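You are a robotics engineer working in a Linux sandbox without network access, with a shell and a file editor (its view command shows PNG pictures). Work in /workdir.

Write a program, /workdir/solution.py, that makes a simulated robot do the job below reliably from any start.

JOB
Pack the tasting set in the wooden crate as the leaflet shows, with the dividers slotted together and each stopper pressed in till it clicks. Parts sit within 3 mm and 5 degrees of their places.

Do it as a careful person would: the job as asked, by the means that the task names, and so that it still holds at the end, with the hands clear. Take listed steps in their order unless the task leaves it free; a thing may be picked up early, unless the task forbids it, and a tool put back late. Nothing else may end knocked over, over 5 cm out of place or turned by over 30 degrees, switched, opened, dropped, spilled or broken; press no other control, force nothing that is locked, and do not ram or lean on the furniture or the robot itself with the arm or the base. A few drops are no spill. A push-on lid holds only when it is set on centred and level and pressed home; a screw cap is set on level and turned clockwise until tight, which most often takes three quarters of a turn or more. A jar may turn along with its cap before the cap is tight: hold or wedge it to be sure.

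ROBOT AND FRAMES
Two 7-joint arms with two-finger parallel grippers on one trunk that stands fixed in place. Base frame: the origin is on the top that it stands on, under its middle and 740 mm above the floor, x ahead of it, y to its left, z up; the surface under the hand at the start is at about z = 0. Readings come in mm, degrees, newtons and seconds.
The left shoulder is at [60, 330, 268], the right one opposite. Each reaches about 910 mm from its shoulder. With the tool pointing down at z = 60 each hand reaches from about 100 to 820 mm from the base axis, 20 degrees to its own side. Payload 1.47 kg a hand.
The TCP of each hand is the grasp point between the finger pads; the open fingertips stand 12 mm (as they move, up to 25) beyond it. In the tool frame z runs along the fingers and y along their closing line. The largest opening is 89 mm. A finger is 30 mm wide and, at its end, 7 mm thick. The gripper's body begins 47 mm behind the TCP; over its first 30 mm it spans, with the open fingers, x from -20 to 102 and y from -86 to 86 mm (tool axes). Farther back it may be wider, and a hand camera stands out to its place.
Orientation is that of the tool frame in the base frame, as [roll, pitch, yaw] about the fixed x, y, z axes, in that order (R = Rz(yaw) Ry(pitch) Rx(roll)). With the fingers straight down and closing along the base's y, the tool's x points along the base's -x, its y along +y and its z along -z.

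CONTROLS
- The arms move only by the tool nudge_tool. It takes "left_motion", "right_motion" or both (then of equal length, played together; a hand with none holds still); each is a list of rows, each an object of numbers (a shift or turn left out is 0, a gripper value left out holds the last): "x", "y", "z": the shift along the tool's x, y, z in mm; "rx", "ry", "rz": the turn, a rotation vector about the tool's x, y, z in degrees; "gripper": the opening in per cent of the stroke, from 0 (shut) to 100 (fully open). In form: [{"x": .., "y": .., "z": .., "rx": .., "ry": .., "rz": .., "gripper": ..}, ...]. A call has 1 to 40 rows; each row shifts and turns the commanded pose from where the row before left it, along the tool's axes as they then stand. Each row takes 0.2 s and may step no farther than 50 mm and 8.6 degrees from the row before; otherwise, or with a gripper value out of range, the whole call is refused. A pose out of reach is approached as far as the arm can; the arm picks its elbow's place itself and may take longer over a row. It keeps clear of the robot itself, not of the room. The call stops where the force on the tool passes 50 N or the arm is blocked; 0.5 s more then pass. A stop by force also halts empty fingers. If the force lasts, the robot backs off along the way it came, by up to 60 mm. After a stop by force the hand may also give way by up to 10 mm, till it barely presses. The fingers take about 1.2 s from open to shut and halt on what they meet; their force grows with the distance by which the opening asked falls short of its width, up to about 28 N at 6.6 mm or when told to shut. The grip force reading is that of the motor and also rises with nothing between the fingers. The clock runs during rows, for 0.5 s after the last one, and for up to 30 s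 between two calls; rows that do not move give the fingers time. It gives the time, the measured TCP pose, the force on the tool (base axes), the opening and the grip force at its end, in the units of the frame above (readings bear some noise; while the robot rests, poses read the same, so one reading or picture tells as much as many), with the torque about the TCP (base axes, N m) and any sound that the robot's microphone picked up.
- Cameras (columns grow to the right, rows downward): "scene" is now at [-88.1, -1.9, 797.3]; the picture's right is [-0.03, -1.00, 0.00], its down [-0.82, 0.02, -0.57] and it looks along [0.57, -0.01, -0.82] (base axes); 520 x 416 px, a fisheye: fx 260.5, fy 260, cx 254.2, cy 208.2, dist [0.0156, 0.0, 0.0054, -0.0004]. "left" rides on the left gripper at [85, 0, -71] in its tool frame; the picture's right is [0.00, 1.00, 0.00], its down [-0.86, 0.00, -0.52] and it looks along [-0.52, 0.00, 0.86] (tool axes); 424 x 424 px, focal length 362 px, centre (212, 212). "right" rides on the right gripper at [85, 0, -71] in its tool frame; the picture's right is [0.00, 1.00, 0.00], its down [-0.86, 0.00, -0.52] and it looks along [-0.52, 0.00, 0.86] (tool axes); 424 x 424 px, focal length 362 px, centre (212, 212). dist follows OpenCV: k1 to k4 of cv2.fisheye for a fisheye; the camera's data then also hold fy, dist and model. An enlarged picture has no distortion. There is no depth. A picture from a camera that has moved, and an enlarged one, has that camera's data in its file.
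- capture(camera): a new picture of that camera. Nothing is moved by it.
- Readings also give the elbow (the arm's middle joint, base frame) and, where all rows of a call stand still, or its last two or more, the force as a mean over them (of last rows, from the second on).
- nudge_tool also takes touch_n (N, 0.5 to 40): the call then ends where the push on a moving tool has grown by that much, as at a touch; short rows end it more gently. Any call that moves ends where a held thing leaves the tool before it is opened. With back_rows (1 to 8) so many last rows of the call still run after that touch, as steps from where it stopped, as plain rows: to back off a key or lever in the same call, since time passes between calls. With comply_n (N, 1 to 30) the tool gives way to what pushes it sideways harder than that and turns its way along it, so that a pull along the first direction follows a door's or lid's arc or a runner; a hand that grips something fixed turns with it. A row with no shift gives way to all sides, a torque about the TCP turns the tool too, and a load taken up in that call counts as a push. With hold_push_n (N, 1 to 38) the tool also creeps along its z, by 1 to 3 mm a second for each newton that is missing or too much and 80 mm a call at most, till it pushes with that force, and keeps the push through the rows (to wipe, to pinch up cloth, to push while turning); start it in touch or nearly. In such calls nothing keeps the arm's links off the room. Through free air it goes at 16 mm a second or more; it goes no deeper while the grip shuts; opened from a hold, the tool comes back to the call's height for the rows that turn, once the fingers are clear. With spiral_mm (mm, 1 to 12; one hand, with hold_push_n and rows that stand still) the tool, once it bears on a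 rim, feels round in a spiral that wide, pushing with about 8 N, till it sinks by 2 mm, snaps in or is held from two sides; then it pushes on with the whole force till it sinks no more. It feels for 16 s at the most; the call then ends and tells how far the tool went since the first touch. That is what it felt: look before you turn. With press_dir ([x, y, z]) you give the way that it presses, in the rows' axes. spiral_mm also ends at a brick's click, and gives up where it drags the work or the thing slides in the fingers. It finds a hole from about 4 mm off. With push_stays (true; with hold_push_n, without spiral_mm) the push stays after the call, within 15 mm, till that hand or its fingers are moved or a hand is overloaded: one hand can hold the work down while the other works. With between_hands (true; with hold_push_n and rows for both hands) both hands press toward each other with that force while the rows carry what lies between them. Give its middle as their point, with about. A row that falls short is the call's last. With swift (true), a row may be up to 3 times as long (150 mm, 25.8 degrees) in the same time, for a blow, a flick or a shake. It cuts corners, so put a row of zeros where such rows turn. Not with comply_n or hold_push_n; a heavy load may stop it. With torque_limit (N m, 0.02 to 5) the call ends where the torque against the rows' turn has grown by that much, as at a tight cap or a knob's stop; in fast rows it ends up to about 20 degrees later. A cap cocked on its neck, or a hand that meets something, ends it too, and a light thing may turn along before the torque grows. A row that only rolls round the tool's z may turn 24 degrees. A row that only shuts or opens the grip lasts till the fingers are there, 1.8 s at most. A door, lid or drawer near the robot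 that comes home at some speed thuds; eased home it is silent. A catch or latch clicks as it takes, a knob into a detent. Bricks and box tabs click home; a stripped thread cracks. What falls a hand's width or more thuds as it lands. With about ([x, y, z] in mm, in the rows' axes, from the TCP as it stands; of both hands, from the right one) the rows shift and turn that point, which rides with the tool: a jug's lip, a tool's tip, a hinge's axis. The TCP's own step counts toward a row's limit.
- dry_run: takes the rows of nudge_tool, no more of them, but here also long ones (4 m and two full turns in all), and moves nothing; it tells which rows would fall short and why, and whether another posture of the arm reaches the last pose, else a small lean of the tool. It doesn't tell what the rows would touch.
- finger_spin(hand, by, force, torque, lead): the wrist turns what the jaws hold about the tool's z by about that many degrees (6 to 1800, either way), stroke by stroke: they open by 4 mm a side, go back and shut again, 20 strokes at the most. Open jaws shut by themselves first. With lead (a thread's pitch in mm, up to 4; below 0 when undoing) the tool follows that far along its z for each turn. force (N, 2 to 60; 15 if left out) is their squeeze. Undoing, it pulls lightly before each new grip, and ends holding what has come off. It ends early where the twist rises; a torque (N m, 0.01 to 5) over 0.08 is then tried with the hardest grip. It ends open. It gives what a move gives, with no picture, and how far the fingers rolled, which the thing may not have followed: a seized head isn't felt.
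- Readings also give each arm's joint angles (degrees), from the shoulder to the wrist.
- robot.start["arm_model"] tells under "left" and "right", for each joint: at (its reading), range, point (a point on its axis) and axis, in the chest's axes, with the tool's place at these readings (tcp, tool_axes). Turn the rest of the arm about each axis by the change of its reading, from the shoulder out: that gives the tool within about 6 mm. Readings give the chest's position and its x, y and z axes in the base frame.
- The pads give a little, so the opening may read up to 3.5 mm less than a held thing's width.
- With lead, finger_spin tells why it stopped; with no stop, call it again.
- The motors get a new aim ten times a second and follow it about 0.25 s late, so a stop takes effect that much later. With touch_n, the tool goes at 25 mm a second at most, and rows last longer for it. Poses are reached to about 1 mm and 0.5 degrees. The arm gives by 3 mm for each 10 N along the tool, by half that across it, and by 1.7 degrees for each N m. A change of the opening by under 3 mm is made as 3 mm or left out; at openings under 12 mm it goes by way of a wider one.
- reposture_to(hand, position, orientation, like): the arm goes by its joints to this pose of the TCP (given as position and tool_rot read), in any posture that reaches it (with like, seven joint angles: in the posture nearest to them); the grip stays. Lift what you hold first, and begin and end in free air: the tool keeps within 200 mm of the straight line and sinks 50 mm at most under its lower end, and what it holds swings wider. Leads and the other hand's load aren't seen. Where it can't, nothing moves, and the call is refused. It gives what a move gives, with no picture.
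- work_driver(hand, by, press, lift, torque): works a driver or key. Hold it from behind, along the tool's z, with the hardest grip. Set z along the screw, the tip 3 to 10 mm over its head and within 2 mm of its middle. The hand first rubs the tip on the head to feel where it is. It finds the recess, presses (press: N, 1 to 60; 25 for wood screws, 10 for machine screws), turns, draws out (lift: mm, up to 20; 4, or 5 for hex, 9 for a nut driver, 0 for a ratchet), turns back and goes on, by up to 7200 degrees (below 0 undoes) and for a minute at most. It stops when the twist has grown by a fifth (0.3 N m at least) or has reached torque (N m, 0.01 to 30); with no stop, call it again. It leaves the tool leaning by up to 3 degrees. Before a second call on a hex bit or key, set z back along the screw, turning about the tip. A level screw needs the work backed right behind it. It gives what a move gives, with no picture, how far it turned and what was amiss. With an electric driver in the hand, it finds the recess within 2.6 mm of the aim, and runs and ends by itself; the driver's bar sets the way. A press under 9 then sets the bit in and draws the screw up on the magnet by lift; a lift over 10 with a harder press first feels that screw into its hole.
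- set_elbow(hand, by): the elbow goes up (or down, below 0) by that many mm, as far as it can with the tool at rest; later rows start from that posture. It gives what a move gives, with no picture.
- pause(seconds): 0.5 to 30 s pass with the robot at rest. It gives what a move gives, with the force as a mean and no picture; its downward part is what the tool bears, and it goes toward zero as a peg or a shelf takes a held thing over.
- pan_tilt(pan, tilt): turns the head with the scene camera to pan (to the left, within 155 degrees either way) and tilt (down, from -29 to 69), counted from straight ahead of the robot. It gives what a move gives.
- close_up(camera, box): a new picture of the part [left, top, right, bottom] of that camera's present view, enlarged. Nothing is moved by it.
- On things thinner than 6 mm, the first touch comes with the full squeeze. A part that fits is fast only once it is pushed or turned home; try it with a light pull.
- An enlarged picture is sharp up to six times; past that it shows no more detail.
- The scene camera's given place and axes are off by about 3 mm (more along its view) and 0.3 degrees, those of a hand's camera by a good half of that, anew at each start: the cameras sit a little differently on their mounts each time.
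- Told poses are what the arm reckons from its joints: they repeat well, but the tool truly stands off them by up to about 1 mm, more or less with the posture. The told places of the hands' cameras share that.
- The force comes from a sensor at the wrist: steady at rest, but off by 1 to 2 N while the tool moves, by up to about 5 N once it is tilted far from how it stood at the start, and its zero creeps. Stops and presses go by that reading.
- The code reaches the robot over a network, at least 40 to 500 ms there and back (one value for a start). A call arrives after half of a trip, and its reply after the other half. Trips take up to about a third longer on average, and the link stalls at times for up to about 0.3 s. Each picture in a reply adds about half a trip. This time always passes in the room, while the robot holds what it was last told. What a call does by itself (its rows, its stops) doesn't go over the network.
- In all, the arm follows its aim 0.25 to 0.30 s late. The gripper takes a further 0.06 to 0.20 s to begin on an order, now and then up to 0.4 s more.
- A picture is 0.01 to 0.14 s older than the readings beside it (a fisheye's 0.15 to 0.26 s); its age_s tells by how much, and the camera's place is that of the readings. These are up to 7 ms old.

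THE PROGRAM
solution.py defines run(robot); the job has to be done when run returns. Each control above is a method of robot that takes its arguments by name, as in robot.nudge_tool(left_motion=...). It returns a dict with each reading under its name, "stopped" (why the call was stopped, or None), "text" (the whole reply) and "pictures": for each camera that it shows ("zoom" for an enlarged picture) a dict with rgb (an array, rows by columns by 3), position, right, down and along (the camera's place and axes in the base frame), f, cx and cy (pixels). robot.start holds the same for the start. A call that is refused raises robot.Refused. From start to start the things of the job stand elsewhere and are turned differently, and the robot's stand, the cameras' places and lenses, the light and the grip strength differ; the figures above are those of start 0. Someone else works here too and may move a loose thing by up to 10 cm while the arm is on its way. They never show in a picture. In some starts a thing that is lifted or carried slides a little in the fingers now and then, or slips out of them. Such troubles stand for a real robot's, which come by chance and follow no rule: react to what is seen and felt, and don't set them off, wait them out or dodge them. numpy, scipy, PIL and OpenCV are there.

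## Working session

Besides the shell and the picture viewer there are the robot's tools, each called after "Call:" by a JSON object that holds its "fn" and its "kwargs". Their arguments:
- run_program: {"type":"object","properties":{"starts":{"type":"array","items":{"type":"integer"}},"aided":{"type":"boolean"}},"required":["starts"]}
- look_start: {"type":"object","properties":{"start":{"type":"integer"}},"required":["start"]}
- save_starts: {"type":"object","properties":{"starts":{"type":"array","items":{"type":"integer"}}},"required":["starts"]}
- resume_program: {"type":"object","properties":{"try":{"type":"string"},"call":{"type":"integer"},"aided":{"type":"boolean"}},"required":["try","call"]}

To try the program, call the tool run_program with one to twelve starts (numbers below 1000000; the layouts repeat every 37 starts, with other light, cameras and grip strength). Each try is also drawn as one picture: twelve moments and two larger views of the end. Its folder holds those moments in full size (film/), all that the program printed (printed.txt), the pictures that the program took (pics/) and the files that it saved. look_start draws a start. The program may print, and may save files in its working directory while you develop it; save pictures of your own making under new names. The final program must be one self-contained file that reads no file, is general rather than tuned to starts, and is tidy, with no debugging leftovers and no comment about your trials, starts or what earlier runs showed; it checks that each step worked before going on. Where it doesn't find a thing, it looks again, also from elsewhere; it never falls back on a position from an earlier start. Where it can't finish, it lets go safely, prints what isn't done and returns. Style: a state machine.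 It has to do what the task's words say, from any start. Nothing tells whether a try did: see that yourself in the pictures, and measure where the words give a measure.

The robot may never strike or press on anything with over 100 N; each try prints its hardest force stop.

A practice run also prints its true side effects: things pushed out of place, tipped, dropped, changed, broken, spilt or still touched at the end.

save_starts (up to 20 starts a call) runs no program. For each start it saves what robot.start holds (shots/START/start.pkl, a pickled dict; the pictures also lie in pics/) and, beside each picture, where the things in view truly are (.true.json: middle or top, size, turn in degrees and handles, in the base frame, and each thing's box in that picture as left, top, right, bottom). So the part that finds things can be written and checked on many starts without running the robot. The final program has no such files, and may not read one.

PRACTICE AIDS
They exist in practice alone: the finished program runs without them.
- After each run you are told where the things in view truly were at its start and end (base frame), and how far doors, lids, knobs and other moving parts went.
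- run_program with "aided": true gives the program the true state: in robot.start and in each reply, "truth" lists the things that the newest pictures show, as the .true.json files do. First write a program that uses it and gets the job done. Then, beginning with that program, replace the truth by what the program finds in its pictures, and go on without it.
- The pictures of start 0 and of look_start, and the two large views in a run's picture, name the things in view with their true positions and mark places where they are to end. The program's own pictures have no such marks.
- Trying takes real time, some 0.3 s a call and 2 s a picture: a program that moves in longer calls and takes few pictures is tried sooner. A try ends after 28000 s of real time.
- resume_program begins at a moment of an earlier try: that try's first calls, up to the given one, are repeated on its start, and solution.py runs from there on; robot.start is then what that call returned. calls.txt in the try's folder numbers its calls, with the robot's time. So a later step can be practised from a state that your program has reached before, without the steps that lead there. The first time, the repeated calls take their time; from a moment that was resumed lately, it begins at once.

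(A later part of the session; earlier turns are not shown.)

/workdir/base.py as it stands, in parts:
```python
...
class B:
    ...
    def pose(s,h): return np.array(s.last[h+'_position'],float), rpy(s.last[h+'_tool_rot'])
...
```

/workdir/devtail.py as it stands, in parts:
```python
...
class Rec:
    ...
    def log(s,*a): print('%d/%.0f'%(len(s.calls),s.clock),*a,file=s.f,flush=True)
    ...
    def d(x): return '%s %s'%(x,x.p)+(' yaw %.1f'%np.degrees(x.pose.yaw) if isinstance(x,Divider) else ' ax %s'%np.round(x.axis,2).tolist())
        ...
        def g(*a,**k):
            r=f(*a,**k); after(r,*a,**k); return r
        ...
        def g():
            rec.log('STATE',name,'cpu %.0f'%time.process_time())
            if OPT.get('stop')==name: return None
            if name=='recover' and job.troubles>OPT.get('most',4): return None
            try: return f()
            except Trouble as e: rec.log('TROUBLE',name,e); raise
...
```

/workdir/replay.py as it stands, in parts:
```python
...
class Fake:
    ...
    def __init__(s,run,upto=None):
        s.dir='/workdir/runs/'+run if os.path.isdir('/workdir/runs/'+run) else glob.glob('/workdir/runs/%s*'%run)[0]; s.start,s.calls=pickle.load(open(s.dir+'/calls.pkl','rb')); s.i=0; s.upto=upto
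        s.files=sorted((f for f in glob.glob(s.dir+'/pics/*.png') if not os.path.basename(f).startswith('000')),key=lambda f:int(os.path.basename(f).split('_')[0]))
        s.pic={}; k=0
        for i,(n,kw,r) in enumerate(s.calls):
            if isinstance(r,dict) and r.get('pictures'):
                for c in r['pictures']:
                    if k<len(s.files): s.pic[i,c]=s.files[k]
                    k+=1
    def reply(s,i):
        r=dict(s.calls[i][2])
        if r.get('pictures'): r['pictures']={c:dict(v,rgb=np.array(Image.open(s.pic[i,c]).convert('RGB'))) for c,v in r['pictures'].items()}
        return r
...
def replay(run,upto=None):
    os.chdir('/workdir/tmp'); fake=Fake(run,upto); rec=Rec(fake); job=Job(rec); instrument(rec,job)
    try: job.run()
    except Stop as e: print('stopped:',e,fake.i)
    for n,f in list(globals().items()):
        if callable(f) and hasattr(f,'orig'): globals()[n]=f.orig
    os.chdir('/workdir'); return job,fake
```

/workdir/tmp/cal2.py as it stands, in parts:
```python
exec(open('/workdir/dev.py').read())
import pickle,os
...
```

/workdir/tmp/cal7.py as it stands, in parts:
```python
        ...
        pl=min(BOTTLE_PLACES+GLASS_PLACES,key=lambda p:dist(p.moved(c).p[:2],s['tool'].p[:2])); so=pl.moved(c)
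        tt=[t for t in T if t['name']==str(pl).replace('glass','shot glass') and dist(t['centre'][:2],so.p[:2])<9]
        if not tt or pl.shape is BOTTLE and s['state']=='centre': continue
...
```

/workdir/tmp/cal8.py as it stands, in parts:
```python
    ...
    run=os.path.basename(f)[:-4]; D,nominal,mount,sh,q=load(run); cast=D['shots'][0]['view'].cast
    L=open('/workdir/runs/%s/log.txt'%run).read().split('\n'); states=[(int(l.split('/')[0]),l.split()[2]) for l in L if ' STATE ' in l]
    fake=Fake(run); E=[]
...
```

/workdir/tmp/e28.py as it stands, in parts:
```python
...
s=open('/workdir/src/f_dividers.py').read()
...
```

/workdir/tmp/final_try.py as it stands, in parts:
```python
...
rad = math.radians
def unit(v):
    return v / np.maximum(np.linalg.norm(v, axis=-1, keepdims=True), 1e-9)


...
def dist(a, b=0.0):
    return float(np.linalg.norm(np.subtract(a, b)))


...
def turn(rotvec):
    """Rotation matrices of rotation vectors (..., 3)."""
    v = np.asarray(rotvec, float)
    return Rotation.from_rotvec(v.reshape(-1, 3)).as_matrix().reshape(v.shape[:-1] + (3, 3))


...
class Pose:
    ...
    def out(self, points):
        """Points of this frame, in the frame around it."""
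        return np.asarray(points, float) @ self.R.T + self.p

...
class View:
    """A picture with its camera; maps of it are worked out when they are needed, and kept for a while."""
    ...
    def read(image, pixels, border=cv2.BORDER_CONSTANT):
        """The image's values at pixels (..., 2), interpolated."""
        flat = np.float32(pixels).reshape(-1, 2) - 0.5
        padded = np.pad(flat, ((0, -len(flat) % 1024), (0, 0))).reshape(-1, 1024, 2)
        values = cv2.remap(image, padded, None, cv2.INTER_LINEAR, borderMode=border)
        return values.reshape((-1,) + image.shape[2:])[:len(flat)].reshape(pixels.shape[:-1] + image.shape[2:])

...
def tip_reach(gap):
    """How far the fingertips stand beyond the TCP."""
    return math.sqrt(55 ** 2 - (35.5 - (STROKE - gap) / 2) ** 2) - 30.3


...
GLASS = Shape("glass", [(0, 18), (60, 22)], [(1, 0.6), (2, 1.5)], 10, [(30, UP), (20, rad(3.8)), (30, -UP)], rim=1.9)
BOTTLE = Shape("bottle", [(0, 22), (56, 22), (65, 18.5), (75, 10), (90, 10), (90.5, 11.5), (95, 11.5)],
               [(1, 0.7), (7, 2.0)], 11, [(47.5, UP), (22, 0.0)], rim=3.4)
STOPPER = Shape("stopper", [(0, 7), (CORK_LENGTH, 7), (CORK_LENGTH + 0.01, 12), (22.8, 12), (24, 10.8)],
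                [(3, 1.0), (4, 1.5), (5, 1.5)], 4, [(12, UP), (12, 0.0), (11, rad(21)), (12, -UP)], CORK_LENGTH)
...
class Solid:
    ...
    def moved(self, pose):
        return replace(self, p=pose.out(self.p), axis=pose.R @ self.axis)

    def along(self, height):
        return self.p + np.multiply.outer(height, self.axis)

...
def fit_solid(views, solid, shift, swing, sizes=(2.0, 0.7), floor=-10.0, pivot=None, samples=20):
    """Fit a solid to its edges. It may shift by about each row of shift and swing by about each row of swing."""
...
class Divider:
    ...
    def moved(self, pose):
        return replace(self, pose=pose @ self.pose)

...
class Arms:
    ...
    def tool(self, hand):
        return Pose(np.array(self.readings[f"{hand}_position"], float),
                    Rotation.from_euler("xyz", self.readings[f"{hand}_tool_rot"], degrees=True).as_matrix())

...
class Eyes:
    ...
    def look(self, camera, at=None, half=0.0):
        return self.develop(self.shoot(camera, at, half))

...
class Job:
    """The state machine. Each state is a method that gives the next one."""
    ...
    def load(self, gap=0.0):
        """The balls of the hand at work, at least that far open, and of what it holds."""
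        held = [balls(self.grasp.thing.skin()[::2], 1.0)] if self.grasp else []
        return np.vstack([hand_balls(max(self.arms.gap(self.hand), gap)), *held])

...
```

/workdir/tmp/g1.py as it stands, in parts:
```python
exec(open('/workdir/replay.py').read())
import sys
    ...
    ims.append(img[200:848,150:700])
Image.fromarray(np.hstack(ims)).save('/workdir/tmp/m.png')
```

```bash
cd /workdir; awk -F/ '($1+0>=1218 && $1+0<=1275)' runs/039_start210/log.txt | cut -c1-240; echo; awk -F/ '($1+0>=1055 && $1+0<=1110)' runs/038_start167/log.txt | cut -c1-240; echo; awk -F/ '($1+0>=405 && $1+0<=445)' runs/041_start193/log.txt | cut -c1-240
```

```text
1218/2008   fit track green glass [ 148.6 -236.3   18. ] ax [-1.0, -0.01, 0.09] moved [-0.9  0.2  0. ] 0deg q0.62 err [-1.4 -0.3 -2. ] tilt 86
1224/2018   gap 43.1
1227/2020   HELD green glass [ 147.4 -236.4   87.5] ax [-1.0, -0.01, 0.09] changed 0.9 err [-2.6 -0.4 -1.5] tilt 86 gap 43.1
1227/2020 STATE carry cpu 280
1234/2027   HELD green glass [ 327.7 -204.9   93.8] ax [-1.0, -0.0, -0.09] changed 10.0 err [-9.3  0.1 -7.2] tilt 87 gap 43.1
1234/2027 STATE set_down cpu 280
1239/2036   lower -3.3 xy [0.3 0.4] F [0.6, -0.1, -0.5]
1257/2066   identify 3 views; unseen [] 
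1257/2066 STATE choose cpu 281
1257/2066   plan green glass [ 343.2 -205.5   26.6] ax [-1.0, 0.01, 0.05] right b-90 w42 c1/4/4 lean 3/4 way [0. 0. 1.] to green glass [ 425. -265.   30.] ax [0.0, 1.0, 0.07]
1257/2066 STATE take cpu 284
1262/2076   fit track green glass [ 342.5 -205.3   26.6] ax [-1.0, 0.01, 0.05] moved [-0.7  0.2  0. ] 0deg q0.57 err [-0.5 -0.3 -2.4] tilt 86
1266/2084   gap 41.2
1269/2087   HELD green glass [ 342.5 -205.6   96.6] ax [-1.0, 0.01, 0.05] changed 0.4 err [-0.5 -0.6 -2.4] tilt 86 gap 41.2
1269/2087 STATE carry cpu 285
1274/2093 STATE set_down cpu 285

1055/1720   REPOSTURE right
1055/1720   NO ROUTE [ 271.9 -118.1  290.2] [ 151.  -206.6  100.8]
1055/1720   NO ROUTE [ 271.9 -118.1  290.2] [ 151.  -206.6  100.8]
1055/1720   NO WAY [ 151.  -206.6  100.8]
1055/1720 STATE choose cpu 105
1055/1720   plan green glass [ 172.4 -212.3   18.6] ax [-0.96, 0.25, 0.12] right b45 w44 c2/15/11 lean 38/45 way [0. 0. 1.] to green glass [ 290. -295.   40.] ax [0.0, 0.0, 1.0]
1055/1720 STATE take cpu 110
1055/1720   NO ROUTE [ 271.9 -118.1  290.2] [ 151.  -206.6  100.8]
1055/1720   NO ROUTE [ 271.9 -118.1  290.2] [ 151.  -206.6  100.8]
1055/1720   NO WAY [ 151.  -206.6  100.8]
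1055/1720 STATE choose cpu 111
1055/1720   plan green glass [ 172.4 -212.3   18.6] ax [-0.96, 0.25, 0.12] right b-120 w44 c2/12/9 lean 37/34 way [0. 0. 1.] to green glass [ 335. -205.   30.] ax [-0.71, 0.71, 0.07]
1055/1720 STATE take cpu 119
1059/1741   REPOSTURE right
1065/1746   fit track green glass [ 173.6 -213.    18.6] ax [-0.95, 0.28, 0.12] moved [ 1.2 -0.7  0. ] 2deg q0.62 err [ 0.6 -0.  -1.4] tilt 86
1068/1753   gap 42.9
1071/1756   HELD green glass [ 164.9 -210.9   83.8] ax [-0.96, 0.28, -0.03] changed 10.0 err [-8.1  2.1 -5.2] tilt 86 gap 42.9
1071/1756 STATE carry cpu 119
1073/1760 TROUBLE carry stopped in row 13 (right hand): the held thing left the tool; the commanded pose is now the measured one
1073/1760 STATE recover cpu 119
1074/1761 STATE survey cpu 119
1079/1774   REPOSTURE right
1081/1774   crate find_crate [365.8  31.3] -89.8 q0.66 [array([366.,  31.])]
1081/1774   mat [355.   31.1] q0.40
1087/1791   drift right [-19.  -1.  11.  -0.  10.   1. -12.] [-48. -49.   1. 137.  -4.  87.  43.]

412/682   fit track green bottle [ 463.2 -375.7   22.4] ax [0.1, -0.99, -0.02] moved [0.3 2.5 0. ] 0deg q0.49 err [0.2 3.3 0.4] tilt 90
415/688   gap 43.2
419/692   HELD green bottle [ 463.2 -375.7   80.8] ax [0.1, -0.99, -0.02] changed 11.3 err [  0.2   3.3 -10.2] tilt 90 gap 43.2
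419/692 STATE carry cpu 36
424/702   HELD green bottle [ 515.1 -370.4  118.2] ax [0.01, -0.0, 1.0] changed 11.3 err [  0.1 -10.4  -2.8] tilt 1 gap 43.2
424/702 STATE set_down cpu 36
428/710   lower -2.3 xy [ 0.3 -0.3] F [-0.2, -0.7, 0.6]
432/715 STATE choose cpu 36
432/715   plan green bottle [ 515.  -370.    47.5] ax [0.0, 0.0, 1.0] right b0 w23 c0/4/4 lean 0/0 way [0. 0. 1.] to green bottle [364.  165.2  63.5] ax [0.0, 0.0, 1.0]
432/715 STATE take cpu 37
437/721   fit track green bottle [ 515.  -360.7   47.5] ax [0.0, 0.0, 1.0] moved [0.  9.3 0. ] 0deg q0.53 err [ 0.  -0.7 -0.5] tilt 0
442/730   gap 22.8
445/733 STATE carry cpu 37
```

```bash
cd /workdir; cat > tmp/g3.py <<'EOF'
exec(open('/workdir/replay.py').read())
import sys,io,contextlib
orig_sg=Job.sight_grasp
for run in sys.argv[1:]:
    cases=[]
    def sg(self,view):
        if view is not None and self.grasp and isinstance(self.grasp.thing,Solid):
            n=len(self.robot.calls); tool=self.arms.tool(self.hand); g=self.grasp; look=self.eyes.look; got=[view]
            def lk(*a,**k):
                v=look(*a,**k); got.append(v); return v
            self.eyes.look=lk
            try: orig_sg(self,view)
            finally: del self.eyes.look
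            v=got[-1]; s=g.thing.moved(tool)
            c=[t for t in self.robot.truth or [] if t['name']==str(s).replace('glass','shot glass')]
            t=min(c,key=lambda t:dist(t['centre'],s.p)) if c else None
            cases.append(dict(run=run,n=n,rgb=v.rgb,cast=v.cast,pose=(v.pose.p,v.pose.R),f=v.f,centre=v.centre,free=np.uint8(255*v.free),tool=(tool.p,tool.R),shape=s.shape.name,colour=s.colour,p=s.p,axis=s.axis,width=g.width,
               true=np.array(t['centre']) if t and dist(t['centre'],s.p)<25 else None))
        else: orig_sg(self,view)
    Job.sight_grasp=sg
    job,fake=replay(run)
    print(run,len(cases),fake.i,len(fake.calls),flush=True)
    pickle.dump(cases,open('/workdir/tmp/held_%s.pkl'%run,'wb'))
EOF
ls runs | grep 044; (python3 tmp/g3.py 044_start217 044_start222 044_start223 044_start224 > tmp/g3a.txt 2>&1 &) ; timeout 570 python3 tmp/g3.py 044_start225 044_start226 044_start227 044_start228 2>&1 | grep -v Trouble; cat tmp/g3a.txt | grep -v Trouble
```

```text
044_start217
044_start222
044_start223
044_start224
044_start225
044_start226
044_start227
044_start228
The tasting set is packed.
044_start225 40 1183 1183
The tasting set is packed.
044_start226 43 1313 1313
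The tasting set is packed.
044_start227 40 1246 1246
The tasting set is packed.
044_start228 36 1061 1061
The tasting set is packed.
044_start217 56 1563 1563
Not done: orange glass not centred
044_start222 32 1103 1103
The tasting set is packed.
044_start223 34 1061 1061
The tasting set is packed.
044_start224 34 986 986
```

```bash
cd /workdir; cat > tmp/g4.py <<'EOF'
exec(open('/workdir/dev.py').read())
import glob,pickle,sys
SH={s.name:s for s in (GLASS,BOTTLE,STOPPER)}
def mk(c):
    v=View(dict(rgb=c['rgb'],position=c['pose'][0],right=c['pose'][1][:,0],down=c['pose'][1][:,1],along=c['pose'][1][:,2],f=c['f'],cx=c['centre'][0],cy=c['centre'][1]),c['cast'])
    v.free=np.float32(c['free'])/255
    return v,Pose(*c['tool']),Solid(SH[c['shape']],c['colour'],c['p'],c['axis'])
def scores(v,tool,solid,width):
    x,y,z=tool.R.T; pads=tool.out((tip_reach(width)-8)*Z); out=[]
    for shift,swing,sizes in ((0.6*tool.R.T,rad(1)*y,(2.0,0.7)),(1.5*tool.R.T,rad(1)*y,(3.0,1.5,0.7)),(5*unit(y[2]*y-Z),[],(4.0,2.0,0.7)),([2*x,2*z],rad(10)*y,(4.0,2.0,0.7))):
        s,val=fit_solid([v],solid,shift,swing,sizes,pivot=pads)
        out.append((val,dist(s.along(-s.shape.half),solid.along(-s.shape.half)),s.p,s.axis))
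    return out
rng=np.random.default_rng(int(sys.argv[1])); res=[]
for f in sorted(glob.glob('/workdir/tmp/held_044*.pkl'))[int(sys.argv[1])::2]:
    for c in pickle.load(open(f,'rb')):
        if c['run'][-3:]=='217' and 430<c['n']<640 and c['n']!=562: continue
        v,tool,solid=mk(c); x,y,z=tool.R.T; pads=tool.out((tip_reach(c['width'])-8)*Z)
        down=unit(y[2]*y-Z)
        for kind in ('asis','noise','slid','swung'):
            s=solid
            if kind=='noise': s=replace(s,p=s.p+rng.normal(0,1.6)*x+rng.normal(0,1.2)*z)
            if kind=='slid': s=replace(s,p=s.p-rng.uniform(5,9)*down)
            if kind=='swung':
                R=turn(rad(rng.choice([-1,1])*rng.uniform(10,20))*y); s=replace(s,p=pads+R@(s.p-pads),axis=R@s.axis)
            res.append(dict(run=c['run'],n=c['n'],kind=kind,shape=c['shape'],right=(solid.p,solid.axis),true=c['true'],given=(s.p,s.axis),out=scores(v,tool,s,c['width'])))
pickle.dump(res,open('/workdir/tmp/g4_%s.pkl'%sys.argv[1],'wb'))
EOF
(python3 tmp/g4.py 0 &) ; time python3 tmp/g4.py 1; sleep 20; ls -la tmp/g4_*
```

```text
-rw-r--r-- 1 agent agent 424295 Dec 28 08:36 tmp/g4_0.pkl
-rw-r--r-- 1 agent agent 386943 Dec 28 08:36 tmp/g4_1.pkl
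real	1m4.892s
user	1m4.558s
sys	0m0.156s
```

```bash
cd /workdir; cat > tmp/g5.py <<'EOF'
import pickle,numpy as np
R=sum((pickle.load(open('tmp/g4_%d.pkl'%i,'rb')) for i in (0,1)),[])
H={'glass':30,'bottle':47.5,'stopper':12}
def rule(r,base,leads,good=0.45,foot=3):
    o=r['out']; top=max(o[i][0] for i in base); best=r['given']
    for (val,fm,p,ax),lead in zip(o[2:],leads):
        if fm<foot: top=max(top,val)
        elif val>max(top+lead,good): best,top=(p,ax),val
    return best
def err(a,b,h): return np.linalg.norm((a[0]-h*a[1])-(b[0]-h*b[1]))
for name,args in dict(now=((0,),(.12,.25)),wide=((0,1),(.12,.25)),wide2=((0,1),(.12,.15)),wide3=((0,1),(.08,.15)),wide4=((0,1),(.15,.2)),wide5=((0,1),(.06,.1)),wide6=((0,1),(.1,.2),.5)).items():
    print(name)
    for sh in H:
        s='  %-8s'%sh
        for kind in ('asis','noise','slid','swung'):
            rs=[r for r in R if r['shape']==sh and r['kind']==kind]
            b=[rule(r,*args) for r in rs]; ch=[x is not r['given'] for x,r in zip(b,rs)]
            e0=np.array([err(r['given'],r['right'],H[sh]) for r in rs]); e1=np.array([err(x,r['right'],H[sh]) for x,r in zip(b,rs)])
            s+=' | %s n%d changed %d better %d worse %d'%(kind,len(rs),sum(ch),(e1<e0-2).sum(),(e1>e0+2).sum())
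        print(s)
EOF
python3 tmp/g5.py
```

```text
now
  glass    | asis n182 changed 0 better 0 worse 0 | noise n182 changed 1 better 0 worse 1 | slid n182 changed 147 better 145 worse 0 | swung n182 changed 24 better 22 worse 1
  bottle   | asis n69 changed 0 better 0 worse 0 | noise n69 changed 1 better 0 worse 1 | slid n69 changed 38 better 37 worse 0 | swung n69 changed 16 better 14 worse 2
  stopper  | asis n53 changed 0 better 0 worse 0 | noise n53 changed 0 better 0 worse 0 | slid n53 changed 29 better 29 worse 0 | swung n53 changed 4 better 3 worse 1
wide
  glass    | asis n182 changed 0 better 0 worse 0 | noise n182 changed 0 better 0 worse 0 | slid n182 changed 6 better 6 worse 0 | swung n182 changed 6 better 6 worse 0
  bottle   | asis n69 changed 0 better 0 worse 0 | noise n69 changed 0 better 0 worse 0 | slid n69 changed 2 better 2 worse 0 | swung n69 changed 7 better 7 worse 0
  stopper  | asis n53 changed 0 better 0 worse 0 | noise n53 changed 0 better 0 worse 0 | slid n53 changed 9 better 9 worse 0 | swung n53 changed 3 better 2 worse 1
wide2
  glass    | asis n182 changed 1 better 0 worse 1 | noise n182 changed 2 better 0 worse 2 | slid n182 changed 6 better 6 worse 0 | swung n182 changed 61 better 61 worse 0
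  bottle   | asis n69 changed 1 better 0 worse 1 | noise n69 changed 0 better 0 worse 0 | slid n69 changed 6 better 6 worse 0 | swung n69 changed 28 better 28 worse 0
  stopper  | asis n53 changed 0 better 0 worse 0 | noise n53 changed 0 better 0 worse 0 | slid n53 changed 10 better 9 worse 1 | swung n53 changed 17 better 9 worse 2
wide3
  glass    | asis n182 changed 1 better 0 worse 1 | noise n182 changed 2 better 0 worse 2 | slid n182 changed 8 better 8 worse 0 | swung n182 changed 61 better 61 worse 0
  bottle   | asis n69 changed 1 better 0 worse 1 | noise n69 changed 0 better 0 worse 0 | slid n69 changed 10 better 9 worse 0 | swung n69 changed 28 better 28 worse 0
  stopper  | asis n53 changed 0 better 0 worse 0 | noise n53 changed 0 better 0 worse 0 | slid n53 changed 10 better 9 worse 1 | swung n53 changed 17 better 9 worse 2
wide4
  glass    | asis n182 changed 0 better 0 worse 0 | noise n182 changed 1 better 0 worse 1 | slid n182 changed 6 better 6 worse 0 | swung n182 changed 30 better 30 worse 0
  bottle   | asis n69 changed 0 better 0 worse 0 | noise n69 changed 0 better 0 worse 0 | slid n69 changed 2 better 2 worse 0 | swung n69 changed 15 better 15 worse 0
  stopper  | asis n53 changed 0 better 0 worse 0 | noise n53 changed 0 better 0 worse 0 | slid n53 changed 9 better 9 worse 0 | swung n53 changed 5 better 3 worse 1
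wide5
  glass    | asis n182 changed 2 better 0 worse 2 | noise n182 changed 2 better 0 worse 2 | slid n182 changed 14 better 12 worse 0 | swung n182 changed 81 better 78 worse 1
  bottle   | asis n69 changed 2 better 0 worse 2 | noise n69 changed 2 better 0 worse 2 | slid n69 changed 21 better 20 worse 0 | swung n69 changed 41 better 41 worse 0
  stopper  | asis n53 changed 1 better 0 worse 1 | noise n53 changed 1 better 0 worse 1 | slid n53 changed 13 better 12 worse 1 | swung n53 changed 20 better 10 worse 2
wide6
  glass    | asis n182 changed 0 better 0 worse 0 | noise n182 changed 1 better 0 worse 1 | slid n182 changed 5 better 5 worse 0 | swung n182 changed 30 better 30 worse 0
  bottle   | asis n69 changed 0 better 0 worse 0 | noise n69 changed 0 better 0 worse 0 | slid n69 changed 3 better 2 worse 0 | swung n69 changed 14 better 14 worse 0
  stopper  | asis n53 changed 0 better 0 worse 0 | noise n53 changed 0 better 0 worse 0 | slid n53 changed 9 better 9 worse 0 | swung n53 changed 5 better 3 worse 1
```

```bash
cd /workdir; cat > tmp/g6.py <<'EOF'
exec(open('/workdir/replay.py').read())
cases=[]
for run,n,shape,colour,p,ax,ch,w in [('037_start126',1102,'glass','green',[140.5,-207.4,83.8],[-1,.03,-.05],10,40.8),('038_start167',1071,'glass','green',[164.9,-210.9,83.8],[-.96,.28,-.03],10,42.9),('039_start210',1234,'glass','green',[327.7,-204.9,93.8],[-1,0,-.09],10,43.1),('041_start193',419,'bottle','green',[463.2,-375.7,80.8],[.1,-.99,-.02],11.3,43.2)]:
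    fake=Fake(run); r=fake.reply(n-1); hand=list(r['pictures'])[0]
    L=[l for l in open('/workdir/runs/%s/log.txt'%run) if l[0].isdigit() and int(l.split('/')[0])<=n and ('fit track' in l or 'HELD' in l)]
    print(run,hand,r[hand+'_position'],r[hand+'_tool_rot']); print(''.join(L[-3:]))
    cases.append(r['pictures'][hand]['rgb'])
Image.fromarray(np.hstack(cases)).save('/workdir/tmp/m.png')
EOF
python3 tmp/g6.py; sed -n 1,174p src/c_robot.py
```

```text
# ---------------------------------------------------------------- the robot's own shape

SIDE, OTHER = {"left": -1, "right": 1}, {"left": "right", "right": "left"}
JOINT_LOW = np.radians([-175, -116, -175, -3, -175, -95, -175])
JOINT_HIGH = np.radians([175, 118, 175, 181, 175, 178, 175])
STROKE = 88.8
CAMERA_AT = np.array([85.3, 0.0, -70.6])     # in the tool frame
CAMERA_DIP = rad(58.84)                      # below level, with the tool pointing down
FINGERS_DOWN = np.diag([-1.0, 1.0, -1.0])


def tool_down(yaw, lean=0.0):
    return about_z(yaw) @ turn(lean * Y) @ FINGERS_DOWN


def shoulder(hand):
    return np.array([60.0, -330.0 * SIDE[hand], 268.0])


def forward(hand, q):
    """TCP, tool axes, joint places and joint axes for joint angles (..., 7)."""
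    links = [shoulder(hand), (0, 0, 0), (0, 0, 293), (52.5, 0, 0), (-77.5, 0, 342.5), (0, 0, 0), (-76, 0, 97)]
    R = np.broadcast_to(np.eye(3), q.shape[:-1] + (3, 3))
    p, places, axes = 0.0, [], []
    for i, link in enumerate(links):
        axis = Y if i % 2 else SIDE[hand] * Z
        p = p + R @ np.array(link, float)
        places.append(p)
        axes.append(R @ axis)
        R = R @ turn(q[..., i, None] * axis)
    return p + 149.8 * R[..., 2], R * [-1, -1, 1], np.stack(places, -2), np.stack(axes, -2)


def joint_margin(q):
    return np.minimum(q - JOINT_LOW, JOINT_HIGH - q).min(-1)


def follow(hand, q, p, R, steps=8):
    """The joints that a straight move to (p, R) ends in, kept off their limits, and how far it falls short."""
    p0, R0, _, _ = forward(hand, q)
    swing = rotvec(R @ R0.swapaxes(-1, -2))
    for part in [*np.linspace(0, 1, steps + 1)[1:], 1, 1, 1]:
        tcp, tool, places, axes = forward(hand, q)
        error = np.concatenate([p0 + part * (p - p0) - tcp,
                                300 * rotvec(turn(part * swing) @ R0 @ tool.swapaxes(-1, -2))], -1)
        J = np.concatenate([np.cross(axes, tcp[..., None, :] - places), 300 * axes], -1)
        solver = J @ np.linalg.inv(J.swapaxes(-1, -2) @ J + 60 * np.eye(6))
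        relief = np.clip(q, JOINT_LOW + rad(18), JOINT_HIGH - rad(18)) - q
        step = relief + (solver @ (error - (relief[..., None, :] @ J)[..., 0, :])[..., None])[..., 0]
        step *= np.minimum(1, 0.5 / np.abs(step).max(-1, keepdims=True).clip(1e-9))
        q = np.clip(q + step, JOINT_LOW + rad(2), JOINT_HIGH - rad(2))
    return q, np.linalg.norm(error, axis=-1)


def posture(hand, p, R, flip=0):
    """An elbow-up posture for tool poses, and how far it falls short. With the wrist flipped, it reaches nearer in."""
    reach = p - 200 * R[..., 2] - shoulder(hand)
    azimuth = np.arctan2(reach[..., 1], reach[..., 0])
    yaw = np.arctan2(-R[..., 1, 0] - R[..., 0, 1], R[..., 1, 1] - R[..., 0, 0])
    seed = np.radians([80 * flip, -25, -80 * flip, 140, 150 * flip, -45, 15 * flip] if flip else [0, -25, 0, 125, 0, 80, 180])
    q = np.broadcast_to(seed, azimuth.shape + (7,)).copy()
    q[..., 0] += SIDE[hand] * azimuth
    q[..., 6] = wrap(q[..., 6] + SIDE[hand] * (azimuth - yaw)).clip(-rad(165), rad(165))
    return follow(hand, q, p, R, 10)


def flip_of(q):
    """Which way round the wrist is flipped: 1 or -1, or 0 if it isn't."""
    return np.sign(q[..., 4]) * ((np.abs(q[..., 4]) > rad(125)) & (q[..., 5] < 0))


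def written_like(q, other):
    """Of the shoulder angles that give a posture, those from which another posture is nearest by way of the front."""
    forms = [np.r_[wrap(q[0] + q[2]) - roll, lift, roll, q[3:]] for lift, roll in ((q[1], q[2]), (-q[1], wrap(q[2] + math.pi)))]
    return min(forms, key=lambda angles: np.abs(angles - other).sum())


def tip_reach(gap):
    """How far the fingertips stand beyond the TCP."""
    return math.sqrt(55 ** 2 - (35.5 - (STROKE - gap) / 2) ** 2) - 30.3


def box_points(xs, ys, zs, spacing):
    """Points on the faces of a box."""
    ticks = [np.linspace(a, b, max(2, math.ceil(abs(b - a) / spacing) + 1)) for a, b in (xs, ys, zs)]
    grid = np.stack(np.meshgrid(*ticks, indexing="ij"), -1)
    face = np.ones(grid.shape[:3], bool)
    face[1:-1, 1:-1, 1:-1] = False
    return grid[face]


def balls(points, radius=0.0):
    return np.column_stack([points, np.broadcast_to(radius, len(points))])


def finger_parts(gap):
    """The convex parts of one finger, each as balls (x, y, z, radius) in the tool frame."""
    y, tip = gap / 2, tip_reach(gap)
    elbow = [np.interp(gap, [0, 44, STROKE], v) for v in ([46, 64, 79], [-45, -53, -70])]
    link = [(x, *yz) for yz in np.linspace((y + 11, tip - 46), elbow, 7) for x in (-4, 4)]
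    return [balls(box_points((-15.5, 15.5), (y, y + 7), (tip - 43, tip), 8)),
            balls(box_points((-9, 9), (y + 7, y + 13.5), (tip - 43, tip - 10), 9)),
            balls(link, 7.5)]


def finger_balls(gap):
    finger = np.vstack(finger_parts(gap))
    return np.vstack([finger, finger * [1, -1, 1, 1]])


def hand_balls(gap):
    body = [(x * w, y, z, 10) for z, w in ((-57, 13), (-80, 17), (-105, 21), (-135, 24))
            for x in (-1, 1) for y in (-41, -20, 0, 20, 41)]
    back = [(-41, y, z, 11) for y in (-9, 9) for z in (-93, -112)]
    camera = [(96, 0, -84, 20), (75, 0, -101, 8), (55, 0, -114, 8)]
    wrist = [(0, 0, z, 44) for z in (-170, -205, -245)] + [(0, y, -172, 13) for y in (-48, 48)]
    return np.vstack([finger_balls(gap), body, back, camera, wrist])


def arm_balls(hand, q):
    """Balls along the forearm and wrist for postures (..., 7)."""
    places = forward(hand, q)[2]
    elbow, wrist, flange = places[..., 3, :], places[..., 4, :], places[..., 6, :]
    centres = np.stack([elbow + t * (wrist - elbow) for t in (0, 0.3, 0.55, 0.8, 1)] + [(wrist + flange) / 2], -2)
    return centres, np.array([85, 80, 75, 70, 65, 50.0])


def hide_robot(view, joints, tools, gaps, own=None):
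    """Mark what the arms, the fingers and the head's mast hide in a view."""
    around = unit(box_points((-1, 1), (-1, 1), (-1, 1), 1))

    def capsule(a, b, radius):
        for t in np.linspace(0, 1, 5)[:-1]:
            view.hide(np.vstack([a + (b - a) * s + radius * around for s in (t, t + 0.25)]))
    close = view.pose.p[2] < 340        # a hand's camera close to the things has the robot's trunk behind them
    if not close:
        view.hide(box_points((-100, 76), (-28, 28), (95, 108), 200))
        view.hide(np.vstack([53 * heading(np.linspace(0, 6.3, 16)) + z * Z for z in (0, 60)]))
        capsule(np.array([-20.0, 0, 110]), np.array([-90.0, 0, 520]), 22)
    for hand in SIDE:
        places, axes = forward(hand, joints[hand])[2:]
        if not close:
            foot = shoulder(hand) * [1, 1, 0]
            view.hide(np.vstack([foot + r * heading(np.linspace(0, 6.3, 16)) + z * Z for r, z in ((66, 0), (56, 230))]))
            capsule(places[1] - 55 * axes[1], places[1] + 55 * axes[1], 68)
            capsule(places[1], places[3], 85)
        for part in finger_parts(gaps[hand]):
            for flip in (1, -1):
                hull = (part[:, None, :3] + (part[:, None, 3:] + 0.4) * around).reshape(-1, 3)
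                view.hide(tools[hand].out(hull * [1, flip, 1]))
        if hand != own:
            capsule(places[3], places[4], 80)
            capsule(places[4], tools[hand].out([0, 0, -95]), 62)
            capsule(tools[hand].out([30, 0, -125]), tools[hand].out([96, 0, -84]), 20)


def calibrate_mount(views):
    """The shift of a hand's camera, found from the outline of its open fingers. Views are in the tool frame."""
    y = STROKE / 2
    edges = mirrored(np.vstack([line((11, y + 0.7, 12), (-10, y + 0.7, 12), (0, -0.7, 0.7), 1.2),
                                line((-15, y + 0.2, 6), (-15, y + 0.25, -15), (-0.7, -0.7, 0), 1.2),
                                line((16, y + 6.7, 9), (16, y + 6.7, 2), Y, 0.6),
                                line((14.2, y + 3, 11.5), (14.2, y + 6, 11.5), Z, 0.2)]), 1)

    def score(shifts, blur):
        points, total = edges[:, :3] - shifts[:, None], 0
        for view in views:
            step = view.steps(view.colour(blur), points, edges[:, 3:], 1.3 * blur + 0.3)
            total = total + (strength(step, 0.4) - 0.5 * soft(step[..., 0], 0.4)).mean(1)
        return total / len(views)
    shift, _ = maximise(lambda s: score(s, 2.5), [0, 0, 0], [1.8] * 3, 7, 200)
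    return maximise(lambda s: score(s, 0.8), shift, [0.4] * 3)
Traceback (most recent call last):
  File "/workdir/tmp/g6.py", line 6, in <module>
    print(run,hand,r[hand+'_position'],r[hand+'_tool_rot']); print(''.join(L[-3:]))
                   ~^^^^^^^^^^^^^^^^^^
KeyError: 'right_position'
```

View /workdir/tmp/m.png

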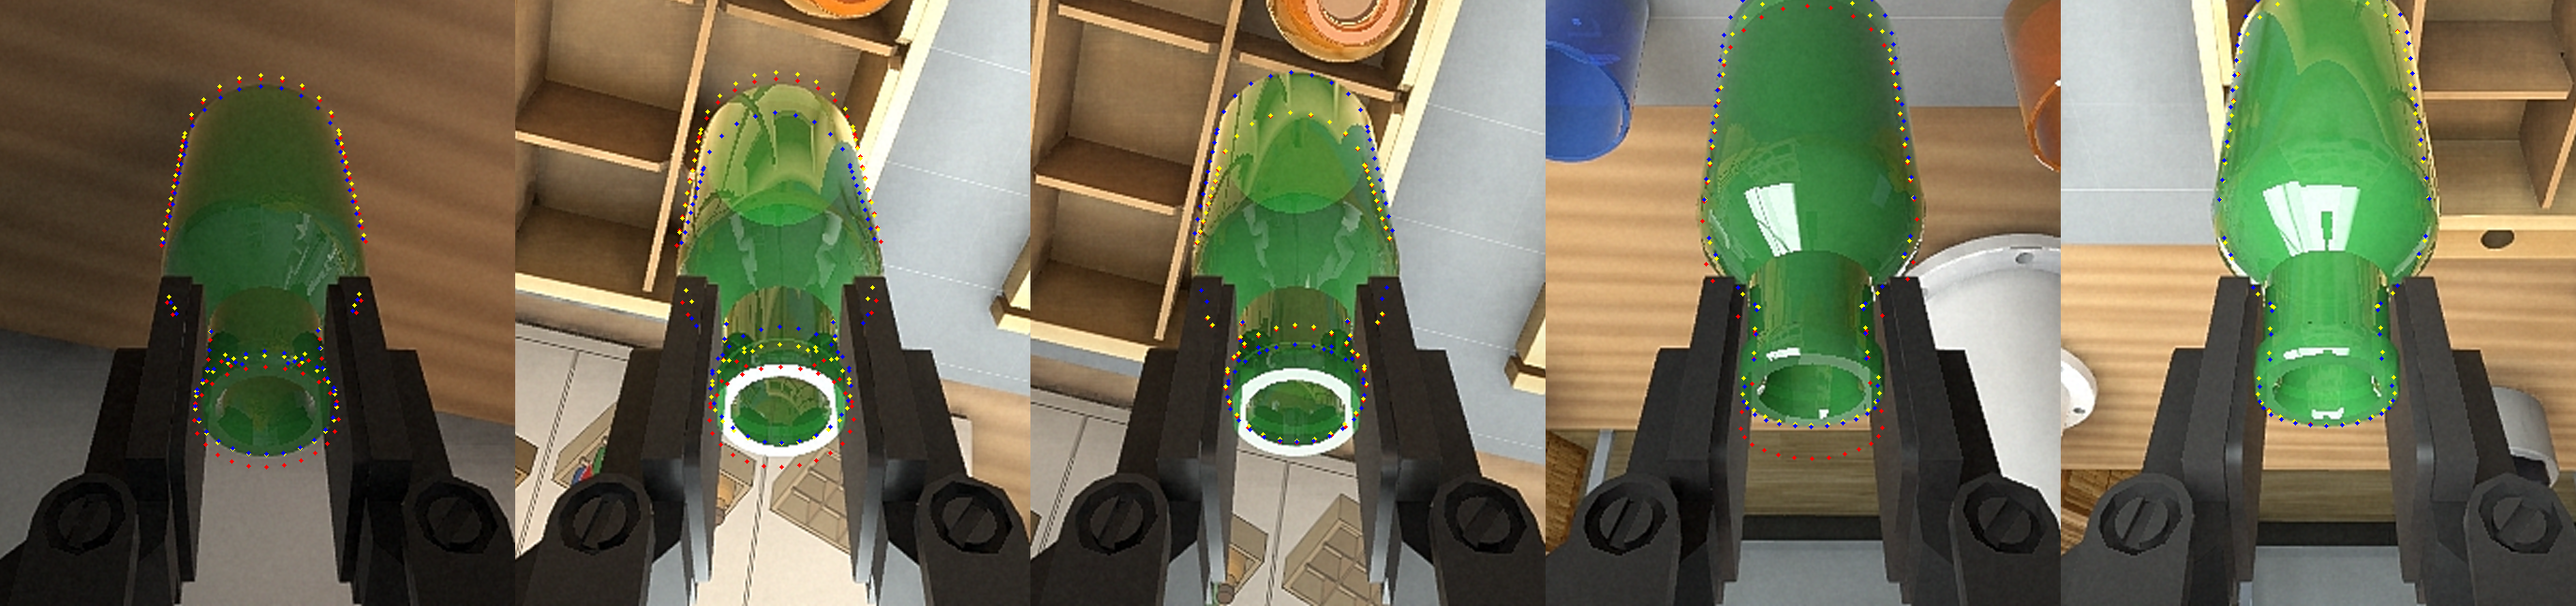

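```bash
cd /workdir; cat >> tmp/g5.py <<'EOF'
print('-----')
def rule(r,l1,l2,good=0.45):
    o=r['out']; top=o[0][0]; best=r['given']
    val,fm,p,ax=o[2]
    if fm>=3 and val>max(top+l1,good): best=(p,ax)
    top=max(top,val,o[1][0])
    val,fm,p,ax=o[3]
    if fm>=3 and val>max(top+l2,good): best=(p,ax)
    return best
for args in ((.12,.25),(.12,.2),(.15,.2),(.15,.18)):
    print(args)
    for sh in H:
        s='  %-8s'%sh
        for kind in ('asis','noise','slid','swung'):
            rs=[r for r in R if r['shape']==sh and r['kind']==kind]
            b=[rule(r,*args) for r in rs]; ch=[x is not r['given'] for x,r in zip(b,rs)]
            e0=np.array([err(r['given'],r['right'],H[sh]) for r in rs]); e1=np.array([err(x,r['right'],H[sh]) for x,r in zip(b,rs)])
            s+=' | %s n%d changed %d better %d worse %d'%(kind,len(rs),sum(ch),(e1<e0-2).sum(),(e1>e0+2).sum())
        print(s)
for r in R:
    if r['run'][-3:]=='217' and r['n'] in (421,430,562) and r['kind']=='asis': print(r['n'],[(round(o[0],2),round(o[1],1)) for o in r['out']])
EOF
python3 tmp/g5.py | sed -n '/-----/,$p'
```

```text
-----
(0.12, 0.25)
  glass    | asis n182 changed 0 better 0 worse 0 | noise n182 changed 0 better 0 worse 0 | slid n182 changed 144 better 143 worse 0 | swung n182 changed 8 better 6 worse 1
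  bottle   | asis n69 changed 0 better 0 worse 0 | noise n69 changed 1 better 0 worse 1 | slid n69 changed 37 better 36 worse 0 | swung n69 changed 9 better 7 worse 2
  stopper  | asis n53 changed 0 better 0 worse 0 | noise n53 changed 0 better 0 worse 0 | slid n53 changed 29 better 29 worse 0 | swung n53 changed 3 better 2 worse 1
(0.12, 0.2)
  glass    | asis n182 changed 0 better 0 worse 0 | noise n182 changed 1 better 0 worse 1 | slid n182 changed 144 better 143 worse 0 | swung n182 changed 31 better 29 worse 1
  bottle   | asis n69 changed 0 better 0 worse 0 | noise n69 changed 1 better 0 worse 1 | slid n69 changed 37 better 36 worse 0 | swung n69 changed 15 better 13 worse 2
  stopper  | asis n53 changed 0 better 0 worse 0 | noise n53 changed 0 better 0 worse 0 | slid n53 changed 29 better 29 worse 0 | swung n53 changed 5 better 3 worse 1
(0.15, 0.2)
  glass    | asis n182 changed 0 better 0 worse 0 | noise n182 changed 1 better 0 worse 1 | slid n182 changed 138 better 138 worse 0 | swung n182 changed 31 better 29 worse 1
  bottle   | asis n69 changed 0 better 0 worse 0 | noise n69 changed 0 better 0 worse 0 | slid n69 changed 21 better 20 worse 0 | swung n69 changed 15 better 13 worse 2
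  stopper  | asis n53 changed 0 better 0 worse 0 | noise n53 changed 0 better 0 worse 0 | slid n53 changed 28 better 28 worse 0 | swung n53 changed 5 better 3 worse 1
(0.15, 0.18)
  glass    | asis n182 changed 1 better 0 worse 1 | noise n182 changed 1 better 0 worse 1 | slid n182 changed 138 better 138 worse 0 | swung n182 changed 51 better 49 worse 1
  bottle   | asis n69 changed 0 better 0 worse 0 | noise n69 changed 0 better 0 worse 0 | slid n69 changed 21 better 20 worse 0 | swung n69 changed 19 better 18 worse 1
  stopper  | asis n53 changed 0 better 0 worse 0 | noise n53 changed 0 better 0 worse 0 | slid n53 changed 28 better 27 worse 1 | swung n53 changed 9 better 5 worse 1
421 [(0.51, 2.8), (0.53, 4.0), (0.41, 2.5), (0.54, 4.8)]
430 [(0.32, 1.1), (0.38, 5.1), (0.43, 5.0), (0.55, 12.9)]
562 [(0.47, 6.3), (0.63, 6.8), (0.55, 6.2), (0.61, 8.0)]
```

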